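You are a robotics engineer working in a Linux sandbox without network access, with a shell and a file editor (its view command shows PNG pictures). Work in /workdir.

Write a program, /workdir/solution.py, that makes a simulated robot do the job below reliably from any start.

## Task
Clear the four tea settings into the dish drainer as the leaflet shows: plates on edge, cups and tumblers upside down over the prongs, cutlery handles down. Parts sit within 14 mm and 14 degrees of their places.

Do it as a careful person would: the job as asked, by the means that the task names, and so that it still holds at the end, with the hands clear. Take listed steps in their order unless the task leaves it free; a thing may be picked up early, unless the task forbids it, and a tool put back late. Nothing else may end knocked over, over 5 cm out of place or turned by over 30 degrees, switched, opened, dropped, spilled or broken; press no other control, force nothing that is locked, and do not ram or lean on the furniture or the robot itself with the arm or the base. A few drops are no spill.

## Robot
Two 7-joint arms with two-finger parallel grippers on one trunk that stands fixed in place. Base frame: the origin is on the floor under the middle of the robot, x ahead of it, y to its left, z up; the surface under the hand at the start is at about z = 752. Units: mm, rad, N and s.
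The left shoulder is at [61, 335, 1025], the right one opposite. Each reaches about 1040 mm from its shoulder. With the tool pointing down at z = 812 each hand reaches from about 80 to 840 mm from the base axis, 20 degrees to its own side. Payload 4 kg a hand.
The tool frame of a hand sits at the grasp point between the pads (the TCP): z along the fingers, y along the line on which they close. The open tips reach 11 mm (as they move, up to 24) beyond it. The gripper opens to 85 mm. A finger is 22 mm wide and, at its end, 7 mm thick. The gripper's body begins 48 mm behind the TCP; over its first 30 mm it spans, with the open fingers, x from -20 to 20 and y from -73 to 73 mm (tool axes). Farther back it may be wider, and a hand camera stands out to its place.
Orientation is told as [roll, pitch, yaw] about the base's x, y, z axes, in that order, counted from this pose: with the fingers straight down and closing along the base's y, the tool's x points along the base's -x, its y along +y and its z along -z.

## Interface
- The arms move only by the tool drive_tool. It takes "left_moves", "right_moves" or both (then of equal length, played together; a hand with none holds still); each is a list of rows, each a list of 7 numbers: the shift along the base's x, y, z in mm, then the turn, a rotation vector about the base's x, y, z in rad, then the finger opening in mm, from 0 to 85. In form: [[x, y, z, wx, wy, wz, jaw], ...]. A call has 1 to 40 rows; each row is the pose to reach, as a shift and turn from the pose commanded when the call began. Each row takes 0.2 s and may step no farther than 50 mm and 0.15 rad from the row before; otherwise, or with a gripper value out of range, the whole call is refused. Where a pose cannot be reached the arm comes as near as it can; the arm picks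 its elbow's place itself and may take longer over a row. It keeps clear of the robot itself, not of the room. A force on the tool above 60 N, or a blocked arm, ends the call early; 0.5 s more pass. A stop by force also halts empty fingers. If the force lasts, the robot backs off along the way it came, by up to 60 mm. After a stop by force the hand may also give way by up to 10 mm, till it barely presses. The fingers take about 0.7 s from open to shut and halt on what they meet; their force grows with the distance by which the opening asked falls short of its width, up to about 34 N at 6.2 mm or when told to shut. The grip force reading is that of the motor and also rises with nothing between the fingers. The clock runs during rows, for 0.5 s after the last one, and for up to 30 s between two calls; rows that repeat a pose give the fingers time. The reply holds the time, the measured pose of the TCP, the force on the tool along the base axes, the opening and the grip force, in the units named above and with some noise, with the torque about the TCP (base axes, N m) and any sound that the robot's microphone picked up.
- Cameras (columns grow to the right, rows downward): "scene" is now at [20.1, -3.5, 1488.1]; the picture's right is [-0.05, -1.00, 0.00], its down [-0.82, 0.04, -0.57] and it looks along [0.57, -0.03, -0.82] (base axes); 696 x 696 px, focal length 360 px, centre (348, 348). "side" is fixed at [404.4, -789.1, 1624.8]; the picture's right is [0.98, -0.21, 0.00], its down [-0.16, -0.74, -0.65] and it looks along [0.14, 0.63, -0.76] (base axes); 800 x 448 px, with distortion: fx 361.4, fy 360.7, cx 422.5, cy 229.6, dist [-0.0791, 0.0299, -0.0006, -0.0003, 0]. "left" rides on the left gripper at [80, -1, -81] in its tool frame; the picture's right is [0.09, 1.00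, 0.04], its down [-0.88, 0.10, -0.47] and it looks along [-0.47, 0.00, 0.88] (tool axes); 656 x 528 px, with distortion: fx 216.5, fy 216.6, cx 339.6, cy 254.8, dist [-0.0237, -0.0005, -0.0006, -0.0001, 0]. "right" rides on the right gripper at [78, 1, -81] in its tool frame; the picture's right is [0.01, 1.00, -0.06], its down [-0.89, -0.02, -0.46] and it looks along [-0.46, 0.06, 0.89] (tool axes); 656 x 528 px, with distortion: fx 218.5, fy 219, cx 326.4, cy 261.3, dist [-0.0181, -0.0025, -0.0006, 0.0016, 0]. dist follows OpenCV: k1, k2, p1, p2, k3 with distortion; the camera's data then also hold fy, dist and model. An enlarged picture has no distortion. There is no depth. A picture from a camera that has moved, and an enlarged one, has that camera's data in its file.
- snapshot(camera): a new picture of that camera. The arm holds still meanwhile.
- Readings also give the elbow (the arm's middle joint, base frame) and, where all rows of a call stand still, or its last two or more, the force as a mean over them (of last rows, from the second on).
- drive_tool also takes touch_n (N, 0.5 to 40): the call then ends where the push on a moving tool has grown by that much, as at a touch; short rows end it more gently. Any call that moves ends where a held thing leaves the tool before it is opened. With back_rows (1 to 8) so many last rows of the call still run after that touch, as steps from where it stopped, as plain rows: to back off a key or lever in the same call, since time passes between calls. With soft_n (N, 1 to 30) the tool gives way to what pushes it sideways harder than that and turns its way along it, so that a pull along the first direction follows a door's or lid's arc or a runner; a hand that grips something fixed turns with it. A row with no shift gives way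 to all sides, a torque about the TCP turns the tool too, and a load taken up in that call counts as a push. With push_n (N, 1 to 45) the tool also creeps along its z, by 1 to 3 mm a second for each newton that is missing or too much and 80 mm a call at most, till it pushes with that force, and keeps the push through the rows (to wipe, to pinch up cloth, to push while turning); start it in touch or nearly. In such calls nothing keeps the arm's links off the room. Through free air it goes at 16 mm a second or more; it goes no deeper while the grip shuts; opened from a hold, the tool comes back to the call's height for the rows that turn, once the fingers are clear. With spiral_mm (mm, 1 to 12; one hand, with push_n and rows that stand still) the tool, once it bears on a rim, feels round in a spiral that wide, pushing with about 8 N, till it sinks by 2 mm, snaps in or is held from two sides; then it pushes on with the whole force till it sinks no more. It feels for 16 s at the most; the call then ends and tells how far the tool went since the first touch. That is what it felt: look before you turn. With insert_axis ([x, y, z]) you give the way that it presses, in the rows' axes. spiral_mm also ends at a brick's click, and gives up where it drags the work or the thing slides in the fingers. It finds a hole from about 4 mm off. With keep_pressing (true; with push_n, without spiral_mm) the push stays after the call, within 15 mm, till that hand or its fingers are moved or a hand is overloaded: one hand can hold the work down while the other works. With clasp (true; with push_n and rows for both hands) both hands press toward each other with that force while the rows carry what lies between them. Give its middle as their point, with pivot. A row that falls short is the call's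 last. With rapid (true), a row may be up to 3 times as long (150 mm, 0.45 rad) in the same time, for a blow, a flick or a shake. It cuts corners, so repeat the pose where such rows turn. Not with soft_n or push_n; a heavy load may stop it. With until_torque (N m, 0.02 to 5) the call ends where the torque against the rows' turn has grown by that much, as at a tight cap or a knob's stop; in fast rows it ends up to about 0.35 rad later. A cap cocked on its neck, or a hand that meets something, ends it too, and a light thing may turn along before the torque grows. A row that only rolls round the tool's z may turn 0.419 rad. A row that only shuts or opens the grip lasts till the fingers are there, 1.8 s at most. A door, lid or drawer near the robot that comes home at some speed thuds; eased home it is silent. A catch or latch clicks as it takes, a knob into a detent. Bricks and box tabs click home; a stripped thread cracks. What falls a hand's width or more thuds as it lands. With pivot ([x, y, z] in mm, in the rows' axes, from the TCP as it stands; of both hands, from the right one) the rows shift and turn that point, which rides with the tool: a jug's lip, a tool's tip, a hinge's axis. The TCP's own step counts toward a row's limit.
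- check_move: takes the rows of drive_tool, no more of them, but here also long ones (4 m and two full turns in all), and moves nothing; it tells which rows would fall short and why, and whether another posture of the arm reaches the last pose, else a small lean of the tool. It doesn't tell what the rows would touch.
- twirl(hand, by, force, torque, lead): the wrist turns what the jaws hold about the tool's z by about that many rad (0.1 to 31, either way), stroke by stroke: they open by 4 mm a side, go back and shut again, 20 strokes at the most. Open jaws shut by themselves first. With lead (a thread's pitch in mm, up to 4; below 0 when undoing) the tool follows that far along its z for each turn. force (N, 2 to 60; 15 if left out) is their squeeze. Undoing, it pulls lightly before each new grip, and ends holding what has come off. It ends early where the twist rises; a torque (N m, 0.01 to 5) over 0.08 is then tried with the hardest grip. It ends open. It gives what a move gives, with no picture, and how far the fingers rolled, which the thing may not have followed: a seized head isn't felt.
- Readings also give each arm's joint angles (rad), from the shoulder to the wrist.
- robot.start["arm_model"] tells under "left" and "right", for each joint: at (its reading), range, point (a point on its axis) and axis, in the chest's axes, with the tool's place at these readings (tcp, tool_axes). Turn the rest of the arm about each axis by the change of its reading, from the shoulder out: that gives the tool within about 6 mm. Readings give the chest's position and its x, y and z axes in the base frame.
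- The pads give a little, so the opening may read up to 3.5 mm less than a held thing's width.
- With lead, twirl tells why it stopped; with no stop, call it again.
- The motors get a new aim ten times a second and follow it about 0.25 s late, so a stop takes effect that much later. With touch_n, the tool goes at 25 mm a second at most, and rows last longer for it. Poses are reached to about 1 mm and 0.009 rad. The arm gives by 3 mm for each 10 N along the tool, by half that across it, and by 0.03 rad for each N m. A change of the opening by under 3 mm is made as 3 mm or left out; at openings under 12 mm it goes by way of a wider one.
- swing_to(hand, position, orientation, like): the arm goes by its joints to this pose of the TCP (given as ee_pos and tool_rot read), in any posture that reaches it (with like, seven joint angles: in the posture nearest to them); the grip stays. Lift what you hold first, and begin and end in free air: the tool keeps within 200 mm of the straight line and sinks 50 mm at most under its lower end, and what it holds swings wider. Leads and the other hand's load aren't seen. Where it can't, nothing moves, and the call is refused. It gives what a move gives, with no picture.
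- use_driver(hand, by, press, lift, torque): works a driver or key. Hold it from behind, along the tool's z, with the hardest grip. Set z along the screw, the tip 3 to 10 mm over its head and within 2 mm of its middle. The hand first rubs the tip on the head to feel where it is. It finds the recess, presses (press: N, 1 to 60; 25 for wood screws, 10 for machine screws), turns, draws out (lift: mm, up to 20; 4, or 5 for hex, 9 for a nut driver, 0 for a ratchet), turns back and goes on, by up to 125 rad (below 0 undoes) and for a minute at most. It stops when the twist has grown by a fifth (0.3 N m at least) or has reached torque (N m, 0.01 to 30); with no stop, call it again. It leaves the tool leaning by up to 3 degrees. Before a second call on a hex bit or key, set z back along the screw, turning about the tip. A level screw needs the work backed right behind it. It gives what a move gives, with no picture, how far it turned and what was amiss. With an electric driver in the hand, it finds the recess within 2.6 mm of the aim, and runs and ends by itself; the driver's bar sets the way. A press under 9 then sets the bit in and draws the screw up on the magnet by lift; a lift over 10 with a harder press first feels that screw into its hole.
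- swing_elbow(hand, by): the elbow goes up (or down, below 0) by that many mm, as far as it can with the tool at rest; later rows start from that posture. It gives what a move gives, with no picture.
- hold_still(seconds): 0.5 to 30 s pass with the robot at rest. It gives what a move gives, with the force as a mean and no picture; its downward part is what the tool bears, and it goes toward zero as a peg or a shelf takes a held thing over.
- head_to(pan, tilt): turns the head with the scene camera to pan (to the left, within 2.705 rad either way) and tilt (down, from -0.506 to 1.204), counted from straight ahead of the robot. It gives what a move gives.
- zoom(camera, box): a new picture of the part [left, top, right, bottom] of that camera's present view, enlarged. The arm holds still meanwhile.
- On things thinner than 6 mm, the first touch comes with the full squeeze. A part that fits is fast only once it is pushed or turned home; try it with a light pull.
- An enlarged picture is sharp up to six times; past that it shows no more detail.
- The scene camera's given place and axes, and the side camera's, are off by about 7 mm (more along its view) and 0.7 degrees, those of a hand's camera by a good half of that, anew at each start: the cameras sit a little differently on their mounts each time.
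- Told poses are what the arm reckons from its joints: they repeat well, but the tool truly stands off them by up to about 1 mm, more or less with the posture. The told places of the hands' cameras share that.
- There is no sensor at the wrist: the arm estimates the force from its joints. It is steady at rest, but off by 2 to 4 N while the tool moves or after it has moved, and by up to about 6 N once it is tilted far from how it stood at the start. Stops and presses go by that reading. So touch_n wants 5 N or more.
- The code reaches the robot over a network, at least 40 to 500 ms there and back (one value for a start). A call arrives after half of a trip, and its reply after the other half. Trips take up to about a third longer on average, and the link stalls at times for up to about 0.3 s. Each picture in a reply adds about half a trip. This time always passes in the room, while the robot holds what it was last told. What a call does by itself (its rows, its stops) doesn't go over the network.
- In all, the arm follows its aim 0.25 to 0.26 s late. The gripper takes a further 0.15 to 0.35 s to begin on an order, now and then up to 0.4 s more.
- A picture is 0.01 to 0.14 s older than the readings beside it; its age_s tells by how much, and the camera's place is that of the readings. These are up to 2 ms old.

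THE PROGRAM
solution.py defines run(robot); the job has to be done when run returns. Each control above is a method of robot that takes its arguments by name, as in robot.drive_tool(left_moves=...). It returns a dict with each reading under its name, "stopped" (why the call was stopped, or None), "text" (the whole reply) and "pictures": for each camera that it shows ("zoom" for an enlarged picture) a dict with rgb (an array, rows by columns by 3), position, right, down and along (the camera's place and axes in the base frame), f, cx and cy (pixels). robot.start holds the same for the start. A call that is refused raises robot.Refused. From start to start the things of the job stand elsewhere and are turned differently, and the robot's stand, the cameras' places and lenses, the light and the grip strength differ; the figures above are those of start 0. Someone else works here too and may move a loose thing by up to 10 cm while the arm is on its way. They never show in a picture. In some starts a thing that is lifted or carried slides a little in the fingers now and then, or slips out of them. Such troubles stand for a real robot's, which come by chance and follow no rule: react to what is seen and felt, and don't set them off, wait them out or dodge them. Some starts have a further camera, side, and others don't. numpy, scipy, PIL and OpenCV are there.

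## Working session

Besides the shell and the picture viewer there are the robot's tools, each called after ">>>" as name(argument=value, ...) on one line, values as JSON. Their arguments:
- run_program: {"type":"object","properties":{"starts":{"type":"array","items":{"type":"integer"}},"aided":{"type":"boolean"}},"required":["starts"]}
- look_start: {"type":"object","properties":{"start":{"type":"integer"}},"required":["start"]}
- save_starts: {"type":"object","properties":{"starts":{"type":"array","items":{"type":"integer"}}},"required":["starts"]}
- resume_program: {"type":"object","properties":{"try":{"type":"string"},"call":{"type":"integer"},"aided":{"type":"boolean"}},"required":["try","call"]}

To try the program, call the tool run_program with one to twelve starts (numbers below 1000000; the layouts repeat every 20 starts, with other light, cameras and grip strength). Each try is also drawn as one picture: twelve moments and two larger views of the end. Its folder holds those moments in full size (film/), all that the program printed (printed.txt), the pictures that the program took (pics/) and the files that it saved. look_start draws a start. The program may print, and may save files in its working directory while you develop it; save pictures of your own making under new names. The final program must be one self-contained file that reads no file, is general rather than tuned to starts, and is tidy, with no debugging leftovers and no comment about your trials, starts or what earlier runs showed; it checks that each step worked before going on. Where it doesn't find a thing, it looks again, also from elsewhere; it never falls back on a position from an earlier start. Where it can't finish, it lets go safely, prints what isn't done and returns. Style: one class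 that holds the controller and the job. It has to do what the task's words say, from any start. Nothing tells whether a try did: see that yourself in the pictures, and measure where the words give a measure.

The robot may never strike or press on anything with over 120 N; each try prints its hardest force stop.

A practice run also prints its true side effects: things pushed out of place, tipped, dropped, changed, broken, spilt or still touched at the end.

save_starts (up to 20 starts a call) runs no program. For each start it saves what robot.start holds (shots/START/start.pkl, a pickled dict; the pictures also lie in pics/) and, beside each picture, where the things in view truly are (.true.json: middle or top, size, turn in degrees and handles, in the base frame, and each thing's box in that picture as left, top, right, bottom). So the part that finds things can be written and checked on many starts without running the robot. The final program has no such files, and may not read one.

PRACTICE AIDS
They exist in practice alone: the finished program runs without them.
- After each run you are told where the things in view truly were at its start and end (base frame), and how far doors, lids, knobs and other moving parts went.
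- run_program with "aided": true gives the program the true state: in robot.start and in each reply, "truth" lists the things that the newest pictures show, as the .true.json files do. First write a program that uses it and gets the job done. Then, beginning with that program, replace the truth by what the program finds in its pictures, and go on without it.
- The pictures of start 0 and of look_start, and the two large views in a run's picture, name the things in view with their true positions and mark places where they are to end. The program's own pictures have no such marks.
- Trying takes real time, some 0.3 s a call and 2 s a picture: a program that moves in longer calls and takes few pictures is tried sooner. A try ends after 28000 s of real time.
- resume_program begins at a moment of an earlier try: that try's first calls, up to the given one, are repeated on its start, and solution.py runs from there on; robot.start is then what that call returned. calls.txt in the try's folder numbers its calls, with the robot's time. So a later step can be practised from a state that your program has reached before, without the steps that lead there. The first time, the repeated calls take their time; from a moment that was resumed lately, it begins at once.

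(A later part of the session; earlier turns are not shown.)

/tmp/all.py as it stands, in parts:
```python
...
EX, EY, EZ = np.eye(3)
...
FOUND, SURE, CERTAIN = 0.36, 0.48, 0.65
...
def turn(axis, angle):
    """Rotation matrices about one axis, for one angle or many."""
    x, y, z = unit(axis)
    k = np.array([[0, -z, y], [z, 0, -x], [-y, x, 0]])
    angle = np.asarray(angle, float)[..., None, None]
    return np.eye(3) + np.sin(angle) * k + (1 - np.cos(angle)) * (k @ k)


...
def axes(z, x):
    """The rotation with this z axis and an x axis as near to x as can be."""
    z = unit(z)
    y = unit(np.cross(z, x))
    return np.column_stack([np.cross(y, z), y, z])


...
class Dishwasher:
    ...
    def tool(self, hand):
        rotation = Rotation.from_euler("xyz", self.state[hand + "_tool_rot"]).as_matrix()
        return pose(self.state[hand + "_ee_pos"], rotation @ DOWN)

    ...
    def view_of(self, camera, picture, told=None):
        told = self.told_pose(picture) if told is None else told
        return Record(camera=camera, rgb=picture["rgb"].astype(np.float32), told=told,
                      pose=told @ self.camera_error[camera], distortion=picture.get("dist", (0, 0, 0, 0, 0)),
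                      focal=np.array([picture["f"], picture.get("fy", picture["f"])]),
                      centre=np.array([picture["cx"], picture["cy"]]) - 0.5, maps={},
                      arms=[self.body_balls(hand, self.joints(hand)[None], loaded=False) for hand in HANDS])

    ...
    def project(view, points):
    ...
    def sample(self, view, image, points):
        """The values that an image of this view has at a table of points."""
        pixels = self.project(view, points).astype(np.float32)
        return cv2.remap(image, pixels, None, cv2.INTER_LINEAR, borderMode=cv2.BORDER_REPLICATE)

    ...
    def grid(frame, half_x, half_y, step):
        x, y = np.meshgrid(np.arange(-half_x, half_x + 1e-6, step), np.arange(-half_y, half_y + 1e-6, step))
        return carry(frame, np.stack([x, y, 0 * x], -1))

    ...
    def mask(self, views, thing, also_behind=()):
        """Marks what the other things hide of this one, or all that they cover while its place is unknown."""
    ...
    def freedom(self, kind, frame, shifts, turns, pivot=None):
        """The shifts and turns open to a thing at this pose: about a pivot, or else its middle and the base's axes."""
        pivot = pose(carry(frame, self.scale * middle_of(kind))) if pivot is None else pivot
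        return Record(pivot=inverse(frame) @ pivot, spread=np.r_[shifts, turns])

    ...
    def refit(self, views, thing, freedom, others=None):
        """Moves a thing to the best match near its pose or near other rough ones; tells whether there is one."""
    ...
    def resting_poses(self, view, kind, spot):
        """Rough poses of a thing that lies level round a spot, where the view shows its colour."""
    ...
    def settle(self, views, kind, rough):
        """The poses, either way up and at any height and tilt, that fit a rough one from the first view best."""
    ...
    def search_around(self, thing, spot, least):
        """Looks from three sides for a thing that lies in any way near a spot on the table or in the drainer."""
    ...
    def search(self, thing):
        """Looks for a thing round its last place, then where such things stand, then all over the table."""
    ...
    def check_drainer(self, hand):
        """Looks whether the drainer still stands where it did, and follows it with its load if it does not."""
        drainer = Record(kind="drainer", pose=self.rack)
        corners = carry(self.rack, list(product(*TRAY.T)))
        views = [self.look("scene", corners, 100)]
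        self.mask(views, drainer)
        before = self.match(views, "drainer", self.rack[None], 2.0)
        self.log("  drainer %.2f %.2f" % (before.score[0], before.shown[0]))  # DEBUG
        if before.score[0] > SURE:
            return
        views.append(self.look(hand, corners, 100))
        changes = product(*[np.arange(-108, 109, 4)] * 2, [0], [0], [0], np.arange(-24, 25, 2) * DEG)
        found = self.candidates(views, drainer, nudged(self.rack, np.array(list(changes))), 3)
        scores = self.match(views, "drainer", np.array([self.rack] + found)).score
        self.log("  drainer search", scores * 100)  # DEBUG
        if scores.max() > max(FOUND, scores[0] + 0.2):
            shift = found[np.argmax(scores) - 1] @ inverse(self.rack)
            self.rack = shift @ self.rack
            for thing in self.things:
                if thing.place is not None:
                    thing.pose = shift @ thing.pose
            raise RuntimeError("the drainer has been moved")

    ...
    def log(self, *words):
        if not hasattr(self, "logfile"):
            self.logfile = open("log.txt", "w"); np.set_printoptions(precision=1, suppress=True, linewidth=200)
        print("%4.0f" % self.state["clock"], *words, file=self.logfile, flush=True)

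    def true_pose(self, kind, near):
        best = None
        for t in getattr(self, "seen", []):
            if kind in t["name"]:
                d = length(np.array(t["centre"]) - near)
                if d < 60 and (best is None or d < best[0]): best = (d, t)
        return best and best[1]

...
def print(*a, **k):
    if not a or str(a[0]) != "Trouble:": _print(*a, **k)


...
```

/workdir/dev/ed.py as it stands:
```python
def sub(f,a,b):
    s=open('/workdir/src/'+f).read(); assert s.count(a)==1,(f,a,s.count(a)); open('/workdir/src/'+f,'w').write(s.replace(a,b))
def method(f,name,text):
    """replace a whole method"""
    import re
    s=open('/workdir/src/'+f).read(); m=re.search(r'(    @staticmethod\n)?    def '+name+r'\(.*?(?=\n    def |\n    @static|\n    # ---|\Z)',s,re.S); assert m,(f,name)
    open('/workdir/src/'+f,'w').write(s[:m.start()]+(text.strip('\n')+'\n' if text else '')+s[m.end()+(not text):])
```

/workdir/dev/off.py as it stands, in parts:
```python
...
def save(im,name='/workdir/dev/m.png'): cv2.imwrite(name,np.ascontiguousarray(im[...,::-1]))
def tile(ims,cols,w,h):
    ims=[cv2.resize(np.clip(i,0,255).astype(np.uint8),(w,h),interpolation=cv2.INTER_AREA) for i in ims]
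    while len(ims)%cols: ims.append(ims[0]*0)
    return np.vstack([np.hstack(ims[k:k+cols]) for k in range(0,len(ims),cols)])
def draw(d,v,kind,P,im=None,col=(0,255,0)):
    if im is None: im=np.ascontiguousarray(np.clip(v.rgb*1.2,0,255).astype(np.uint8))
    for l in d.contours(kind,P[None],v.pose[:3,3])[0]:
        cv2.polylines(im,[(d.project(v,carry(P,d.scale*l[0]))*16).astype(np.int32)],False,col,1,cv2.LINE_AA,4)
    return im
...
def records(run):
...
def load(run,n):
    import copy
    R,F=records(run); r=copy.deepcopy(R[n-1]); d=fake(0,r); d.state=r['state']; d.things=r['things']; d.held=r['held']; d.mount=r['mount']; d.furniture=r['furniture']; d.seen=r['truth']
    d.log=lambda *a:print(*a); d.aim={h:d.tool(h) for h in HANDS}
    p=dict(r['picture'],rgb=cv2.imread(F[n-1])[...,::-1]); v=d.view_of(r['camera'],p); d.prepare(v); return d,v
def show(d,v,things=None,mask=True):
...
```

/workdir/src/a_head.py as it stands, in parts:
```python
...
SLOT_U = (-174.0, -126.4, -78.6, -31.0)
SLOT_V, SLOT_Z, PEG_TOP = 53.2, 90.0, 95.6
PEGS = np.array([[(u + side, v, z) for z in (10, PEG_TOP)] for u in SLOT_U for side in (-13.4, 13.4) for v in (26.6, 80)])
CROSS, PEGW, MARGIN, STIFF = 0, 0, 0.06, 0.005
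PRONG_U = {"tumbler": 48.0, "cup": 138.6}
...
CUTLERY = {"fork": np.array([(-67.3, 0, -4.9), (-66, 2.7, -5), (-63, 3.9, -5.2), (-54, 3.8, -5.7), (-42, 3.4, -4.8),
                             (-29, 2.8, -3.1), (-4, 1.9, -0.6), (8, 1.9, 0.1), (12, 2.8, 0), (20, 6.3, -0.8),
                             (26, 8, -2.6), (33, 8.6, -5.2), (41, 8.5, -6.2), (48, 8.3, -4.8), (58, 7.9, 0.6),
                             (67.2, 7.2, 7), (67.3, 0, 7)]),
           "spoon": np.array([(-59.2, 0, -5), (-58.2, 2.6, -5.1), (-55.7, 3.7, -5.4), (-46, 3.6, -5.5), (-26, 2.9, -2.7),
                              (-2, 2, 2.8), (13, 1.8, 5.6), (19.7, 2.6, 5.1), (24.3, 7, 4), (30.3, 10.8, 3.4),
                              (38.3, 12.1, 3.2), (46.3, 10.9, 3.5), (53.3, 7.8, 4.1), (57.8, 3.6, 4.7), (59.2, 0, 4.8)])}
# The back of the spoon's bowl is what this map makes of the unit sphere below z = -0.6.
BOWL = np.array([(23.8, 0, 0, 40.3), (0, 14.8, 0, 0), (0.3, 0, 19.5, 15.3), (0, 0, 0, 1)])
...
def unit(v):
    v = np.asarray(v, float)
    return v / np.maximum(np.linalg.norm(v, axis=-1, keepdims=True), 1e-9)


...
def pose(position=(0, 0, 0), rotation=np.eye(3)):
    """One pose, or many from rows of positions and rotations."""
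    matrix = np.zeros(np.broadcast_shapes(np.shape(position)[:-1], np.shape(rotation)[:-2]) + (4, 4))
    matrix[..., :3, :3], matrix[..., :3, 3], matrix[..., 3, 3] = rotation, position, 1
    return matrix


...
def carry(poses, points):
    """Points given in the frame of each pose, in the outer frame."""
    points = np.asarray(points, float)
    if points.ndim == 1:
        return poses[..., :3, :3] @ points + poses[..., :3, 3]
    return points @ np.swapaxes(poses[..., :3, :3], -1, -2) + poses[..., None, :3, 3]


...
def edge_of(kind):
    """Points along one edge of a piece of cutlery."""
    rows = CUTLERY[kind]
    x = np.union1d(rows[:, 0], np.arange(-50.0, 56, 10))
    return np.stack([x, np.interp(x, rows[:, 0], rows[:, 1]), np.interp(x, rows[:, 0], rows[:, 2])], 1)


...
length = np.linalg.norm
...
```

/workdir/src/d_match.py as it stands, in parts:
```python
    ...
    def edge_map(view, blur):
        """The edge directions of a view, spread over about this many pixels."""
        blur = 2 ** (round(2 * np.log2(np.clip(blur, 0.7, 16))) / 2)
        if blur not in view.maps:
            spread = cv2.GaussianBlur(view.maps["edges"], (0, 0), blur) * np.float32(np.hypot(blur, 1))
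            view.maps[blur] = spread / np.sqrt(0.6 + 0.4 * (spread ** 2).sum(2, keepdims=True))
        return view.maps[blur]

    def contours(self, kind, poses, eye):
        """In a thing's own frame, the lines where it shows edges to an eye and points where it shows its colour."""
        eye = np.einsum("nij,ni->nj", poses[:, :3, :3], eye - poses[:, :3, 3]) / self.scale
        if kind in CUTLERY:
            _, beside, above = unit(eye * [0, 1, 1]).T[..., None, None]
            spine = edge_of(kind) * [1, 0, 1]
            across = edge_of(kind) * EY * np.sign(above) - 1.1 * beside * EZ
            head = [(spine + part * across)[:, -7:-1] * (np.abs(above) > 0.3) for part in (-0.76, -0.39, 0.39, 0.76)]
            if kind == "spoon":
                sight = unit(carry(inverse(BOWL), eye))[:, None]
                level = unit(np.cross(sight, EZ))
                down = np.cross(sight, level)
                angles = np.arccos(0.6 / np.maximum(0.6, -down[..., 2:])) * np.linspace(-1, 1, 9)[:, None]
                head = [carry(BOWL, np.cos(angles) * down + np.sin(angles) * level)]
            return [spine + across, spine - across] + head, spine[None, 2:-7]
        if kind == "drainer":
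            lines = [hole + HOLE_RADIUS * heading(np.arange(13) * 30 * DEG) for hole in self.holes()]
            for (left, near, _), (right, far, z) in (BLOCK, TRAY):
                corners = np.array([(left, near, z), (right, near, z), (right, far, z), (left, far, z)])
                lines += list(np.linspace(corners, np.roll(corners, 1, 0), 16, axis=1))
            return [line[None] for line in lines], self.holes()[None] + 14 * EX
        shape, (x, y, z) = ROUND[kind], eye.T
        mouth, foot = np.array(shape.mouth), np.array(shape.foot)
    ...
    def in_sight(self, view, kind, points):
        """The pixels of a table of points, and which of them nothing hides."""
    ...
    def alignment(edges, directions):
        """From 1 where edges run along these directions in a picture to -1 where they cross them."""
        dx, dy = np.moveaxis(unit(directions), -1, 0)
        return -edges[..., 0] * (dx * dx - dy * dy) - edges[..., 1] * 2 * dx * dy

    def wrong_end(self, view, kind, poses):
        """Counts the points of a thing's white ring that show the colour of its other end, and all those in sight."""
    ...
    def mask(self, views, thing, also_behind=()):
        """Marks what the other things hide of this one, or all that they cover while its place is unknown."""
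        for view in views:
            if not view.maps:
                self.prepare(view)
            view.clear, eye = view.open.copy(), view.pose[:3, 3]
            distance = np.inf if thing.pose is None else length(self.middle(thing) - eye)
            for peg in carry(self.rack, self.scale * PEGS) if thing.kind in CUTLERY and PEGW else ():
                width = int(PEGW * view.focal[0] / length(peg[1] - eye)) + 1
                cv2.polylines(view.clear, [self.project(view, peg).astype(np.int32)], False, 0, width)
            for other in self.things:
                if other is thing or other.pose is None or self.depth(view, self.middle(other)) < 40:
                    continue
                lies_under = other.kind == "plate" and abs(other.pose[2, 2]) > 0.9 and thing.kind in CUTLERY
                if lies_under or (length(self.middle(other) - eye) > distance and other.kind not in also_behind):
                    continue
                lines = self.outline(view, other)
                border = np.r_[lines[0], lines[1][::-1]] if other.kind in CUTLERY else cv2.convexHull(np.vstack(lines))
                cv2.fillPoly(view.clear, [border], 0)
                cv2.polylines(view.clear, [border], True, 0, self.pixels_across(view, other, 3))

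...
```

View /workdir/dev/m.png

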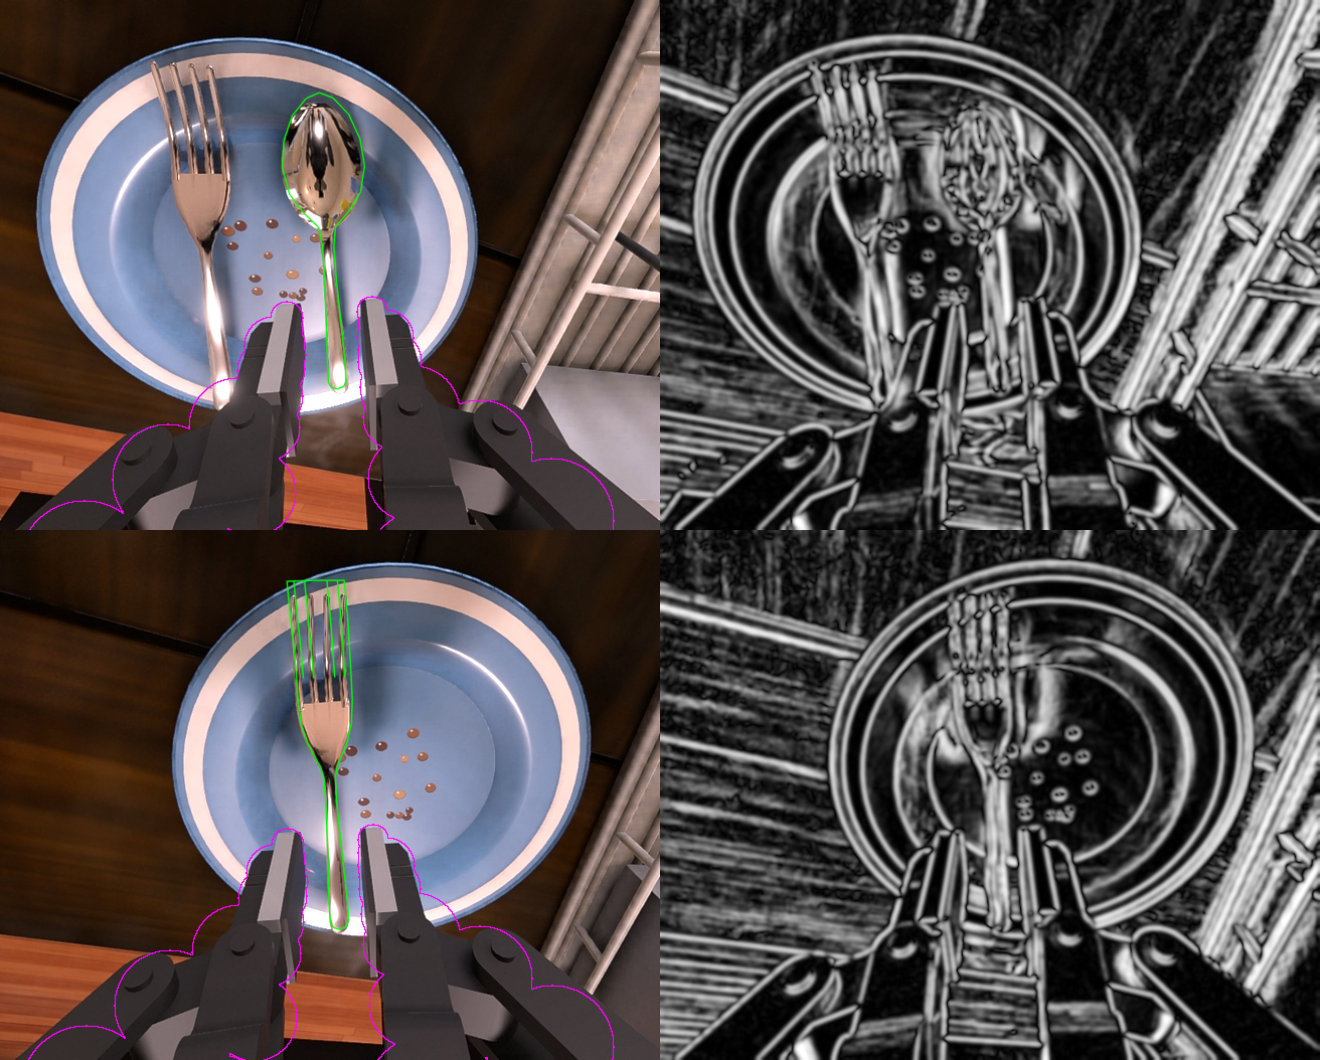

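```bash
cd /workdir/dev; export OMP_NUM_THREADS=1 OPENBLAS_NUM_THREADS=1; cp -r ../src /tmp/src_before; cat > /tmp/e.py <<'E'
from ed import *
sub('a_head.py','''(26, 8, -2.6), (33, 8.6, -5.2), (41, 8.5, -6.2), (48, 8.3, -4.8), (58, 7.9, 0.6),
                             (67.2, 7.2, 7), (67.3, 0, 7)]),''','''(26, 8, -2.6), (32, 8.5, -4.9), (36, 8.4, -5.7), (42, 8.2, -6.1), (48, 8, -4.8),
                             (58, 7.8, 0.6), (67.3, 7.4, 7)]),''')
sub('a_head.py','CROSS, PEGW, MARGIN, STIFF = 0, 0, 0.06, 0.005','CROSS, VOID, MARGIN, STIFF, TINES, TW = 3, 0.7, 0.15, 0.005, (0.39, 0.75), 1')
sub('a_head.py','''PEGS = np.array([[(u + side, v, z) for z in (10, PEG_TOP)] for u in SLOT_U for side in (-13.4, 13.4) for v in (26.6, 80)])
''','')
sub('a_head.py','''# The back of the spoon's bowl''','''# Lines past the ends and beside the neck, along which the edges of a wire would go on but not those of cutlery.
BLANKS = {"fork": (((-70, 3.6, -5), (-100, 3.6, -5)), ((70, 7.4, 7), (95, 7.4, 7)), ((70, 3, 7), (95, 3, 7)),
                   ((-30, 8.2, -3), (10, 8.2, -1))),
          "spoon": (((-62, 3.4, -5), (-92, 3.4, -5)), ((62, 3.4, 5), (77, 3.4, 5)), ((-15, 11.5, 1), (15, 11.5, 3)))}
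# The back of the spoon's bowl''')
sub('a_head.py','np.arange(-50.0, 56, 10))','np.arange(-50.0, 10, 10))')
sub('d_match.py','''            head = [(spine + part * across)[:, -7:-1] * (np.abs(above) > 0.3) for part in (-0.76, -0.39, 0.39, 0.76)]
''','''            head = [(spine + part * across)[:, -5:] * (np.abs(above) > 0.3) for part in sorted(np.outer(TINES, (1, -1)).ravel())]
            head.append(np.stack(head, 1)[:, :, 0])
''')
sub('d_match.py','spine[None, 2:-7]','spine[None, 2:-5]')
sub('d_match.py','''            for peg in carry(self.rack, self.scale * PEGS) if thing.kind in CUTLERY and PEGW else ():
                width = int(PEGW * view.focal[0] / length(peg[1] - eye)) + 1
                cv2.polylines(view.clear, [self.project(view, peg).astype(np.int32)], False, 0, width)
''','')
method('d_match.py','match','''
    def trace(self, view, kind, poses, lines, blur):
        """For each piece of some lines on a thing: how well an edge runs along it, its weight in sight and in all."""
        points = np.concatenate(lines, 1)
        joined = np.concatenate([np.arange(line.shape[1]) > 0 for line in lines])[1:]
        pixels, shown = self.in_sight(view, kind, carry(poses, self.scale * points))
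        middles, steps = (pixels[:, 1:] + pixels[:, :-1]) / 2, np.diff(pixels, axis=1)
        density = view.focal[0] / length(poses[:, :3, 3] - view.pose[:3, 3], axis=1).mean()
        edges = cv2.remap(self.edge_map(view, blur * density), middles, None, cv2.INTER_LINEAR)
        weight = joined * length(steps, axis=2) / density
        if kind in CUTLERY:
            weight = weight * (1 + CROSS * np.abs(unit(np.diff(points, axis=1))[..., 1]))
        return self.alignment(edges, steps), weight * (shown[:, 1:] & shown[:, :-1]), weight

    def match(self, views, kind, poses, blur=1.0):
        """For each pose of a thing: how well its edges and its colours show, and how much of it is in sight."""
        sums = np.zeros((7, len(poses)))
        blanks = [np.linspace(*ends, 4)[None] * (1, side, 1) for ends in BLANKS.get(kind, ()) for side in (1, -1)]
        for view in views:
            lines, skin = self.contours(kind, poses, view.pose[:3, 3])
            aligned, shown, weight = self.trace(view, kind, poses, lines, blur)
            pixels, clear = self.in_sight(view, kind, carry(poses, self.scale * skin))
            colour = cv2.remap(view.maps[kind], pixels, None, cv2.INTER_LINEAR)
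            parts = (aligned * shown, shown, weight, colour * clear, clear)
            sums += [*(part.sum(1) for part in parts), *self.wrong_end(view, kind, poses)]
            if blanks and VOID:
                aligned, shown, _ = self.trace(view, kind, poses, blanks, blur)
                sums[0] -= VOID * (np.maximum(aligned, 0) * shown).sum(1)
        sums[2] += 1e-6
        edge, colour, wrong = sums[0] / (0.75 * sums[1] + 0.25 * sums[2]), *(sums[3::2] / (sums[4::2] + 1))
        return Record(score=edge * (0.3 + 0.7 * np.sqrt(colour)) * (1 - 0.7 * wrong ** 2), shown=sums[1] / sums[2])
''')
E
PYTHONPATH=. python3 /tmp/e.py
cat > lie.py <<'E'
# replay of the last look before a cutlery pick: axial error vs truth
from off import *
import re,copy,all as A
from multiprocessing import Pool
variants=sys.argv[1].split(';')
def one(a):
    run,n,kind=a; d,v=load(run,n); h=v.camera; tip=carry(d.tool(h),(0,0,40))
    t=min((t for t in d.things if t.kind==kind and t.pose is not None),key=lambda t:length(t.pose[:3,3]-tip)); P=t.pose.copy(); T=d.true_pose(kind,P[:3,3]); out=[]
    for var in variants:
        exec(var,vars(A)); t.pose=P.copy(); S=[]; d.report=lambda w,th,s,*m:S.append(s)
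        d.refit([v],t,d.freedom(kind,t.pose,(5,5,0),(0,0,.05))); out.append(np.r_[((t.pose[:3,3]-T['centre'])@t.pose[:3,:3])[:2],S[-1]])
    return kind,np.array(out)
if __name__=='__main__':
    J=[]
    for p in sorted(glob.glob('/workdir/runs/020_*/log.txt')):
        L=open(p).read().split('\n')
        for a,b in zip(L,L[1:]):
            if 'gripped 6' in b and 'refit ' in a and 'err' in a: J.append((p.split('/')[-2],int(re.search(r'v(\d+)',a)[1]),a.split()[3]))
    R=Pool(2).map(one,[j for j in J if records(j[0])[0][j[1]-1]['camera']!='scene'],8)
    for k in CUTLERY:
        E=np.array([r[1] for r in R if r[0]==k])
        for i,var in enumerate(variants): print(k,len(E),var,'med',np.median(E[:,i],0),'sd',E[:,i].std(0),'min %.2f'%E[:,i,2].min())
E
time python3 -W ignore lie.py 'CROSS=0
VOID=0;CROSS=3;VOID=.7;CROSS=6;CROSS=3
TINES=(.16,.39,.75)' | tr '\n' ' ' | sed 's/ fork/\nfork/g; s/ spoon/\nspoon/g'
```

```text
fork 20 CROSS=0 VOID=0 med [-0.68  0.07  0.78] sd [1.54 0.77 0.06] min 0.69
fork 20 CROSS=3 med [-1.1   0.25  0.69] sd [1.08 0.75 0.05] min 0.59
fork 20 VOID=.7 med [-1.09  0.3   0.67] sd [1.08 0.76 0.05] min 0.56
fork 20 CROSS=6 med [-1.05  0.37  0.63] sd [1.22 0.77 0.05] min 0.50
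fork 20 CROSS=3 TINES=(.16,.39,.75) med [-1.12  0.3   0.67] sd [1.08 0.76 0.05] min 0.56
spoon 20 CROSS=0 VOID=0 med [ 0.96 -0.1   0.81] sd [1.84 0.73 0.05] min 0.70
spoon 20 CROSS=3 med [ 0.88 -0.1   0.75] sd [1.82 0.73 0.05] min 0.63
spoon 20 VOID=.7 med [ 0.86 -0.18  0.74] sd [1.82 0.75 0.05] min 0.63
spoon 20 CROSS=6 med [ 0.85 -0.19  0.71] sd [1.83 0.75 0.05] min 0.60
spoon 20 CROSS=3 TINES=(.16,.39,.75) med [ 0.87 -0.19  0.74] sd [1.83 0.74 0.05] min 0.63 
real	0m11.549s
user	0m17.586s
sys	0m0.912s
```

```bash
cd /workdir/dev; export OMP_NUM_THREADS=1 OPENBLAS_NUM_THREADS=1; time python3 -W ignore hand.py fork,spoon over 'CROSS,VOID=0,0;CROSS,VOID=3,0;CROSS,VOID=3,.7;CROSS,VOID=6,.7' | cut -c1-260
```

```text
fork 102 prior | med [1.3 0.7 0.9 0.2] sd [1.5 0.7 1.4 1.2] score min 0.00
fork 102 CROSS,VOID=0,0 | med [ 0.7  0.4  0.3 -0.3] sd [1.1 0.6 2.2 1.3] score min 0.42
     23 019s21:66[ 0. 0.1 -3.1 1.3] 019s21:76[ 0.9 -0.7 -4.7 0. ] 019s21:124[-0. -0.7 3. 1.3] 019s23:66[ 1.9 0. 2.6 -0.1] 019s26:91[-1.6 0.2 3.7 0.6] 019s28:66[ 0.8 0.4 3.7 -1.2] 019s28:76[ 0.5 -0.5 3.7 0.3]
fork 102 CROSS,VOID=3,0 | med [ 0.7  0.5 -0.1 -0.7] sd [1.2 0.6 2.  1.2] score min 0.38
     20 019s21:66[ 0.1 0. -3.4 1.2] 019s21:76[ 0.8 -0.7 -4.3 0.4] 019s23:66[1.8 0.1 2.7 0.4] 019s23:76[ 0.1 0.1 2.3 -0.5] 019s29:66[ 0.6 -0.7 -3.5 1.1] 019s29:76[ 1.3 -0.2 4. -1.4] 019s29:86[-0.9 0.2 -2.7 -1.2]
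fork 102 CROSS,VOID=3,.7 | med [ 0.7  0.5 -0.  -0.6] sd [1.1 0.6 2.3 1.1] score min 0.25
     22 019s21:66[ 0.2 0.4 -4.3 0.7] 019s21:76[ 0.7 -0.7 -4.4 0.2] 019s21:86[ 0.7 -0. -5.1 -1. ] 019s21:124[-0.1 -0.9 3.1 1.7] 019s28:66[-1.3 0.5 2.8 -2.2] 019s40:76[-2.8 0.4 -2.5 -0.2] 019s40:86[1.7 0.8 3.5 0.5]
fork 102 CROSS,VOID=6,.7 | med [ 1.   0.7 -0.1 -0.6] sd [1.2 0.7 2.1 1.4] score min 0.23
     15 019s21:66[-0.3 0.1 -3.6 0.9] 019s21:76[-0.1 -0.9 -3.6 0.6] 019s21:86[ 0.2 -0.6 -2.4 -1.2] 019s25:76[ 0.1 -0.2 -3.2 -0.1] 019s40:86[-2.8 0. 2.7 -5.5] 019s42:66[-0.8 -0.1 -2.5 0.2] 020s43:64[ 1.9 1.4 -8.9 -3.5]
spoon 96 prior | med [ 1.2 -0.   0.2 -1.1] sd [1.3 0.6 1.1 0.7] score min 0.00
spoon 96 CROSS,VOID=0,0 | med [ 0.5  0.   0.2 -1. ] sd [0.9 0.7 1.2 0.9] score min 0.44
     6 019s25:26[-0.3 1.3 -2.3 -0.9] 019s25:36[ 0.1 0.8 -2.7 -0.3] 019s40:46[-1.4 0.8 2.6 -3.6] 020s46:36[-0. -1.1 2.7 -0.4] 020s47:46[ 0.7 0.8 -2.8 -0.5] 020s61:36[ 0.3 -0.7 2.3 -0.2]
spoon 96 CROSS,VOID=3,0 | med [ 0.6  0.1  0.3 -0.9] sd [1.  0.7 1.  0.9] score min 0.40
     2 019s25:26[-0.5 1.4 -2.5 -0.9] 020s43:26[ 2.1 -1.5 -0. -4.2]
spoon 96 CROSS,VOID=3,.7 | med [ 0.4  0.1  0.2 -0.8] sd [0.9 0.7 1.1 1. ] score min 0.37
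     5 019s22:46[-0.2 -0.5 -2.6 0.9] 019s25:26[-0.5 1.5 -2.4 -1. ] 019s40:46[ 0.3 0.7 2.4 -2. ] 020s43:26[ 2.6 -1.5 0.6 -4.4] 020s46:36[ 0.1 -1.2 2.6 -0.4]
spoon 96 CROSS,VOID=6,.7 | med [ 0.6  0.1  0.4 -0.8] sd [1.1 0.7 1.1 1.1] score min 0.33
     7 019s22:46[-0.4 -0.5 -2.8 1. ] 019s25:26[-0.6 1.4 -2.5 -1.2] 019s41:50[4.1 0.6 0.2 4.5] 020s43:26[ 2.1 -1.5 0. -4.4] 020s43:36[ 2.2 -1.6 -2.3 -1.7] 020s46:36[-0. -1.3 2.4 -0.4] 020s60:26[-0.6 1.1 -2.4 1.2]
real	3m47.728s
user	7m1.386s
sys	0m14.276s
```

```bash
cd /workdir/dev; export OMP_NUM_THREADS=1 OPENBLAS_NUM_THREADS=1; cat > srch.py <<'E'
# replay of searches for cutlery: python3 srch.py 'VAR;VAR' [case ...]
from off import *
import re,all as A
from multiprocessing import Pool
variants=sys.argv[1].split(';')
CASES=sys.argv[2:] or ['020s43:47','020s48:94','020s48:190','020s61:117','019s22:53','019s24:105']
def one(a):
    c,var=a; exec(var,vars(A)); run,n=c.split(':'); run=run.replace('s','_start'); n=int(n); ns=[n-1,n,n] if run<'020' else [n-2,n-1,n]
    d,_=load(run,n); V=[load(run,k)[1] for k in ns]; it=iter(V); d.look_from_above=lambda *a:next(it); d.nview=0; out=[]; d.log=lambda *a:out.append(' '.join(map(str,a)))
    t=min((t for t in d.things if t.pose is None and t.last is not None),key=lambda t:length(t.last-V[0].pose[:3,3])); t0=time.time(); keep=[]
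    asg=d.assign
    def assign(views,things,found,least=FOUND):
        keep[:]=found[t.kind]; asg(views,things,found,least)
    d.assign=assign
    d.search_around(t,t.last,.3); P=t.pose; t.pose=None; d.mask(V,t); S=d.match(V,t.kind,np.array(keep),1.2).score; t.pose=P
    o=np.argsort(-S); top=[]
    for k in o:
        if all(length(keep[k][:3,3]-keep[j][:3,3])>25 for j in top): top.append(k)
    im=show(d,V[0],[t],False)
    for k in top[1:3]: draw(d,V[0],t.kind,keep[k],im,(255,0,0))
    return '%s %s %.0fs %s | %s'%(c,var,time.time()-t0,S[top[:4]],re.sub(' +',' ',out[-1])[:110]),im
if __name__=='__main__':
    R=Pool(2).map(one,[(c,v) for v in variants for c in CASES],1)
    for r in R: print(r[0])
    save(tile([r[1] for r in R[-len(CASES):]],3,600,482))
E
time python3 -W ignore srch.py 'VOID=0;VOID=.7;VOID=1.3'
```

```text
020s43:47 VOID=0 16s [0.52 0.5  0.48 0.46] |  v0 found spoon 0.51 [ 572. -194. 786.] y-5 t142
020s48:94 VOID=0 19s [0.58 0.55 0.55 0.52] |  v0 found fork 0.58 [ 651. -187. 762.] y-4 t11
020s48:190 VOID=0 20s [0.64 0.56 0.46 0.45] |  v0 found fork 0.64 [572. 477. 758.] y149 t14 | err [ 0.08 1.47 -0.32] y149 t12 [-0.18 1.64 6.23]
020s61:117 VOID=0 19s [0.57 0.54 0.49 0.42] |  v0 found fork 0.55 [449. 290. 750.] y89 t40
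019s22:53 VOID=0 16s [0.59 0.57 0.53 0.51] |  v0 found spoon 0.59 [ 549. -162. 813.] y-7 t61
019s24:105 VOID=0 19s [0.61 0.59 0.56 0.55] |  v0 found fork 0.61 [611. 240. 750.] y14 t126
020s43:47 VOID=.7 20s [0.48 0.4  0.4  0.39] |  v0 found spoon 0.48 [ 460. -134. 778.] y78 t22
020s48:94 VOID=.7 25s [0.58 0.39 0.39 0.37] |  v0 found fork 0.58 [ 651. -186. 762.] y-4 t11
020s48:190 VOID=.7 26s [0.61 0.42 0.4  0.38] |  v0 found fork 0.61 [572. 477. 758.] y149 t15 | err [ 0.04 1.44 -0.23] y149 t12 [-0.29 1.43 6.15]
020s61:117 VOID=.7 26s [0.5  0.48 0.41 0.38] |  v0 found fork 0.48 [460. 389. 749.] y169 t64
019s22:53 VOID=.7 21s [0.5  0.49 0.44 0.43] |  v0 found spoon 0.49 [ 552. -158. 815.] y-21 t139
019s24:105 VOID=.7 25s [0.39 0.39 0.38 0.38] |  v0 found fork 0.38 [537. 26. 835.] y17 t152
020s43:47 VOID=1.3 21s [0.44 0.38 0.38 0.37] |  v0 found spoon 0.44 [ 460. -134. 778.] y77 t21
020s48:94 VOID=1.3 25s [0.57 0.36 0.33 0.27] |  v0 found fork 0.57 [ 651. -186. 762.] y-4 t10
020s48:190 VOID=1.3 26s [0.59 0.37 0.34 0.33] |  v0 found fork 0.59 [572. 477. 758.] y149 t15 | err [ 0.07 1.48 -0.1 ] y149 t12 [-0.31 1.33 5.99]
020s61:117 VOID=1.3 26s [0.43 0.36 0.36 0.36] |  v0 found fork 0.43 [452. 287. 765.] y91 t43
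019s22:53 VOID=1.3 21s [0.5  0.42 0.4  0.4 ] |  v0 found spoon 0.50 [ 557. -163. 808.] y-20 t142
019s24:105 VOID=1.3 25s [0.36 0.35 0.35 0.34] |  v0 found fork 0.36 [503. 147. 763.] y-0 t165
real	3m32.454s
user	6m34.475s
sys	0m2.488s
```

View /workdir/dev/m.png

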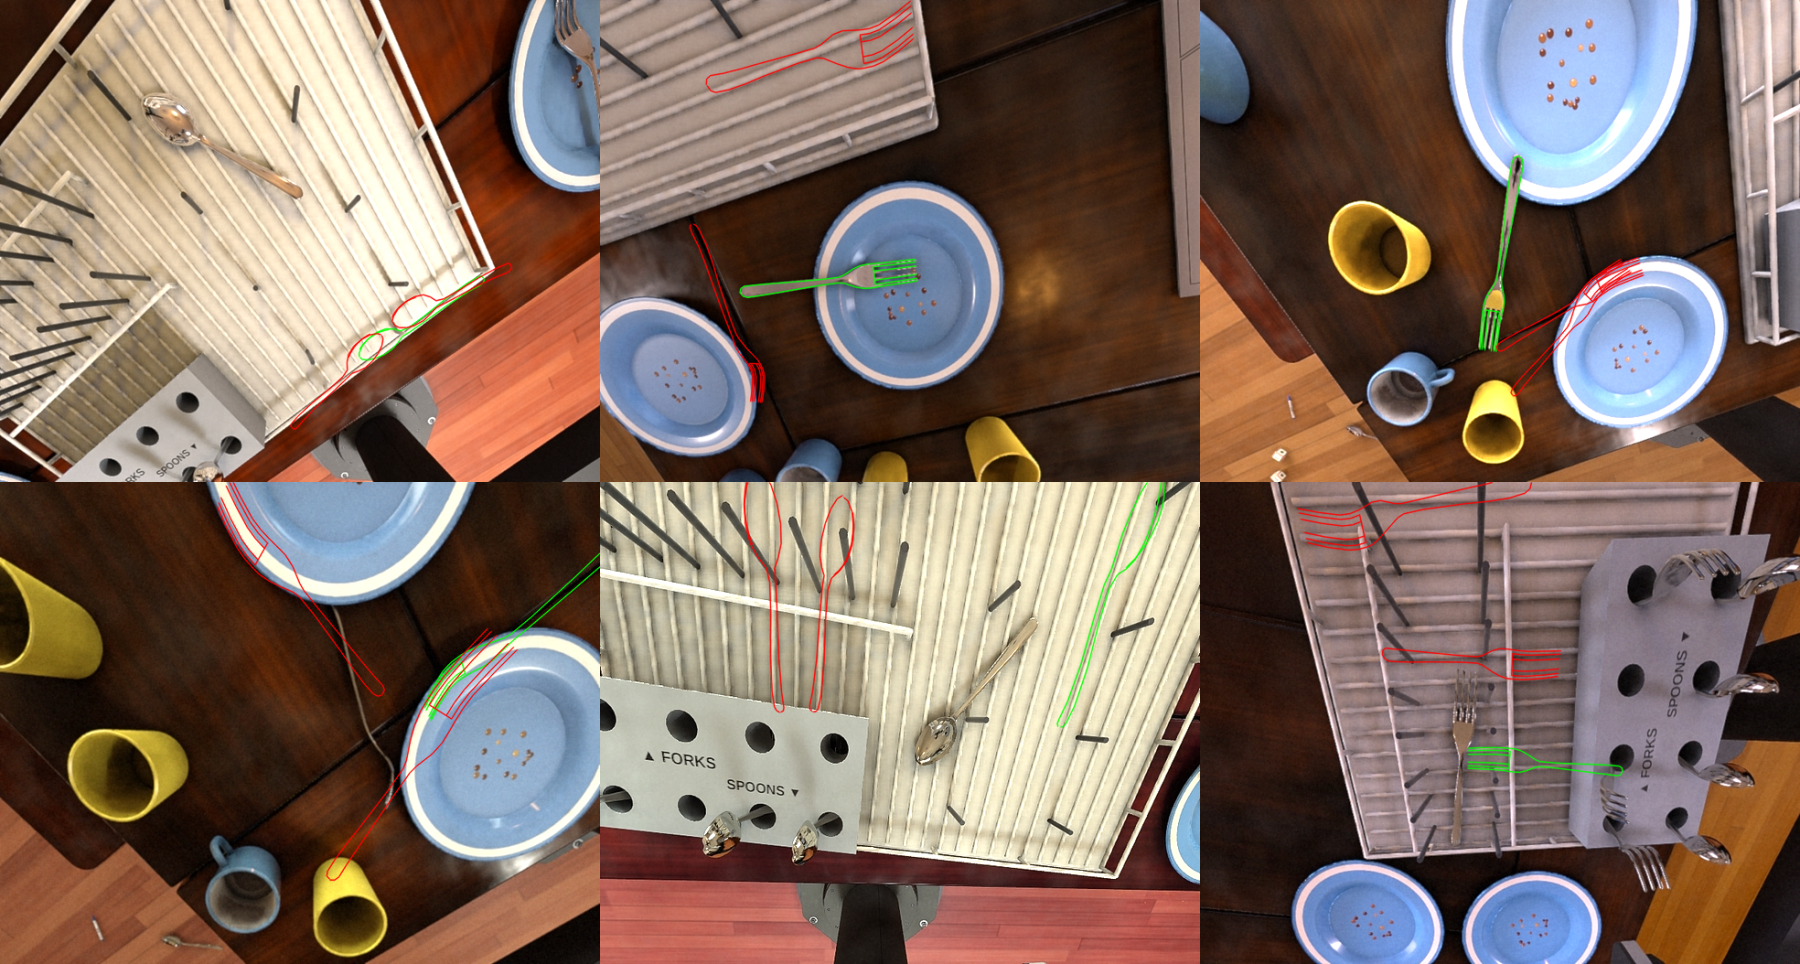

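```bash
cd /workdir/dev; export OMP_NUM_THREADS=1 OPENBLAS_NUM_THREADS=1; cat > t20.py <<'E'
from off import *
import all as A
from multiprocessing import Pool
A.VOID=1.0
C={'020s43:47':((300,194),(142,96)),'019s22:53':((435,136),(320,283)),'019s24:105':((256,360),(268,186)),'020s61:117':((336,125),(385,328))}
def one(c):
    run,n=c.split(':'); run=run.replace('s','_start'); n=int(n); ns=[n-1,n] if run<'020' else [n-2,n-1,n]; out=[c]
    d,_=load(run,n); V=[load(run,k)[1] for k in ns]; v=V[0]
    t=min((t for t in d.things if t.pose is None and t.last is not None),key=lambda t:length(t.last-V[0].pose[:3,3])); k=t.kind; d.mask(V,t)
    E=[]
    for p in C[c]:
        p=np.array(p)*v.rgb.shape[1::-1]/[600,482]; r=v.pose[:3,:3]@np.r_[(p-v.centre)/v.focal,1]; E.append(v.pose[:3,3]+r*(d.table+15-v.pose[2,3])/r[2])
    P=pose((E[0]+E[1])/2,axes(EZ,E[1]-E[0])); F=np.array([f for roll in (0,1.57) for f in d.settle(V,k,P@pose(rotation=turn(EX,roll)))]); S=d.match(V,k,F,1.2).score; P=F[S.argmax()]
    out.append(('true',S,P[:3,3]-[0,0,d.table],P[2,:3])); im=draw(d,v,k,P)
    poses=d.resting_poses(v,k,np.r_[t.last[:2],d.table]); m=lambda Q:d.project(v,carry(Q,[(-40,0,0),(40,0,0)])); near=length(m(poses)-m(P),axis=2).max(1)<12; e0=v.maps['edges']
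    for name in ('plain','sub','supp'):
        w=cv2.GaussianBlur(e0,(0,0),20); v.maps={a:b for a,b in v.maps.items() if isinstance(a,str)}
        v.maps['edges']={'plain':e0,'sub':e0-w,'supp':e0*(1-np.clip((unit(e0)*w).sum(2,keepdims=True)/.15,0,1)**2).astype(np.float32)}[name]
        for blur in (2,1.3):
            s=np.concatenate([d.match([v],k,p,blur).score for p in np.array_split(poses,100)]); out.append((name,blur,'%.2f %.2f'%(s[near].max(),s.max()),int((s>s[near].max()).sum())))
    return out,im
if __name__=='__main__':
    R=Pool(2).map(one,C)
    for r in R: print(*r[0])
    save(tile([r[1] for r in R],2,600,482))
E
time python3 -W ignore t20.py
```

```text
020s43:47 ('true', array([0.38, 0.41, 0.41, 0.37]), array([637.49, -98.47,   8.57]), array([-0.09,  0.14, -0.99])) ('plain', 2, '0.27 0.43', 1272) ('plain', 1.3, '0.17 0.34', 2125) ('sub', 2, '0.09 0.40', 7124) ('sub', 1.3, '0.06 0.28', 9384) ('supp', 2, '0.19 0.37', 567) ('supp', 1.3, '0.13 0.26', 699)
019s22:53 ('true', array([0.39, 0.39, 0.39, 0.36]), array([ 519.02, -103.87,   14.1 ]), array([-0.03,  0.72,  0.69])) ('plain', 2, '0.46 0.52', 12) ('plain', 1.3, '0.33 0.38', 3) ('sub', 2, '0.32 0.38', 19) ('sub', 1.3, '0.24 0.28', 21) ('supp', 2, '0.28 0.36', 39) ('supp', 1.3, '0.19 0.26', 75)
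019s24:105 ('true', array([0.18, 0.16, 0.15, 0.18]), array([577.84, 155.5 ,  16.11]), array([ 0.37, -0.79, -0.48])) ('plain', 2, '0.16 0.40', 4119) ('plain', 1.3, '0.15 0.36', 3000) ('sub', 2, '0.23 0.38', 164) ('sub', 1.3, '0.20 0.31', 160) ('supp', 2, '0.17 0.38', 733) ('supp', 1.3, '0.15 0.32', 548)
020s61:117 ('true', array([0.38, 0.31, 0.39, 0.26]), array([471.16, 387.42,   4.3 ]), array([0.01, 0.94, 0.34])) ('plain', 2, '0.33 0.43', 64) ('plain', 1.3, '0.27 0.36', 61) ('sub', 2, '0.18 0.32', 104) ('sub', 1.3, '0.14 0.27', 160) ('supp', 2, '0.17 0.32', 208) ('supp', 1.3, '0.14 0.27', 195)
real	0m49.884s
user	1m36.534s
sys	0m0.392s
```

```bash
cd /workdir/dev; export OMP_NUM_THREADS=1 OPENBLAS_NUM_THREADS=1; cat > t21.py <<'E'
from off import *
ims=[]
for run,n0 in (('020_start43',47),('019_start22',53),('019_start24',105)):
    R,F=records(run); S=[(r['n'],round(r['picture']['f'])) for r in R if r['camera']=='scene']
    wide=[n for n,f in S if f<1000 and n>20]; print(run,S[:4],wide[:12])
    n=next(n for n in wide if n>n0); d,v=load(run,n); ref=load(run,1)[1]
    g=d.grid(d.rack@pose((0,0,10)),230,160,.7)[::-1]; a,b=(np.log(cv2.GaussianBlur(d.sample(w,w.rgb,g),(0,0),1)+20) for w in (v,ref))
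    ims+=[d.sample(v,v.rgb,g),128+300*(a-b)]
save(tile(ims,2,657,457))
E
python3 -W ignore t21.py
```

```text
020_start43 [(1, 857), (10, 854), (11, 867), (24, 2796)] [27, 37, 55, 65, 75, 85, 95, 99, 121, 129, 137, 145]Traceback (most recent call last):
  File "/workdir/dev/t21.py", line 6, in <module>
    n=next(n for n in wide if n>n0); d,v=load(run,n); ref=load(run,1)[1]
                                                          ~~~~^^^^^^^
  File "/workdir/dev/off.py", line 52, in load
    p=dict(r['picture'],rgb=cv2.imread(F[n-1])[...,::-1]); v=d.view_of(r['camera'],p); d.prepare(v); return d,v
                                                                                       ~~~~~~~~~^^^
  File "/tmp/all.py", line 783, in prepare
    grey = self.grey[view.camera]
           ~~~~~~~~~^^^^^^^^^^^^^
KeyError: 'scene'
```

View /workdir/dev/m.png

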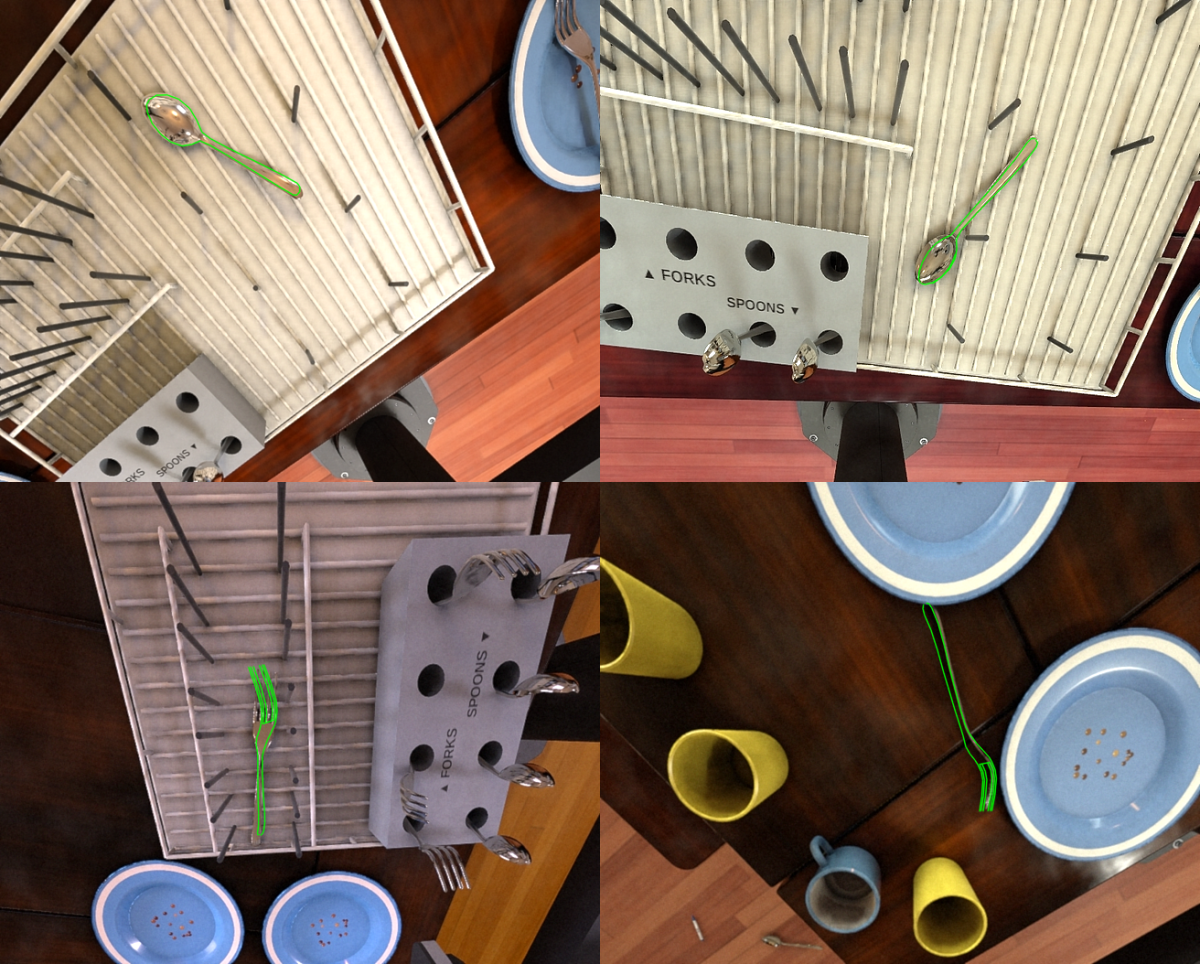

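```bash
cd /workdir/dev; export OMP_NUM_THREADS=1 OPENBLAS_NUM_THREADS=1; cat >> off.py <<'E'
def reload(d,run,n):
    """view n of a run with d's calibration"""
    R,F=records(run); r=R[n-1]; keep=d.state,d.held; d.state,d.held=r['state'],r['held']
    v=d.view_of(r['camera'],dict(r['picture'],rgb=cv2.imread(F[n-1])[...,::-1])); d.state,d.held=keep; return v
E
sed -i 's/ref=load(run,1)\[1\]/ref=reload(d,run,1)/' t21.py; python3 -W ignore t21.py
```

```text
020_start43 [(1, 857), (10, 854), (11, 867), (24, 2796)] [27, 37, 55, 65, 75, 85, 95, 99, 121, 129, 137, 145]
019_start22 [(1, 858), (10, 841), (11, 849), (24, 2206)] [27, 37, 47, 62, 72, 82, 92, 113, 120, 127, 134, 152]
019_start24 [(1, 858), (10, 858), (11, 831), (24, 2192)] [27, 37, 47, 57, 67, 85, 95, 133, 141, 148, 155, 173]
```

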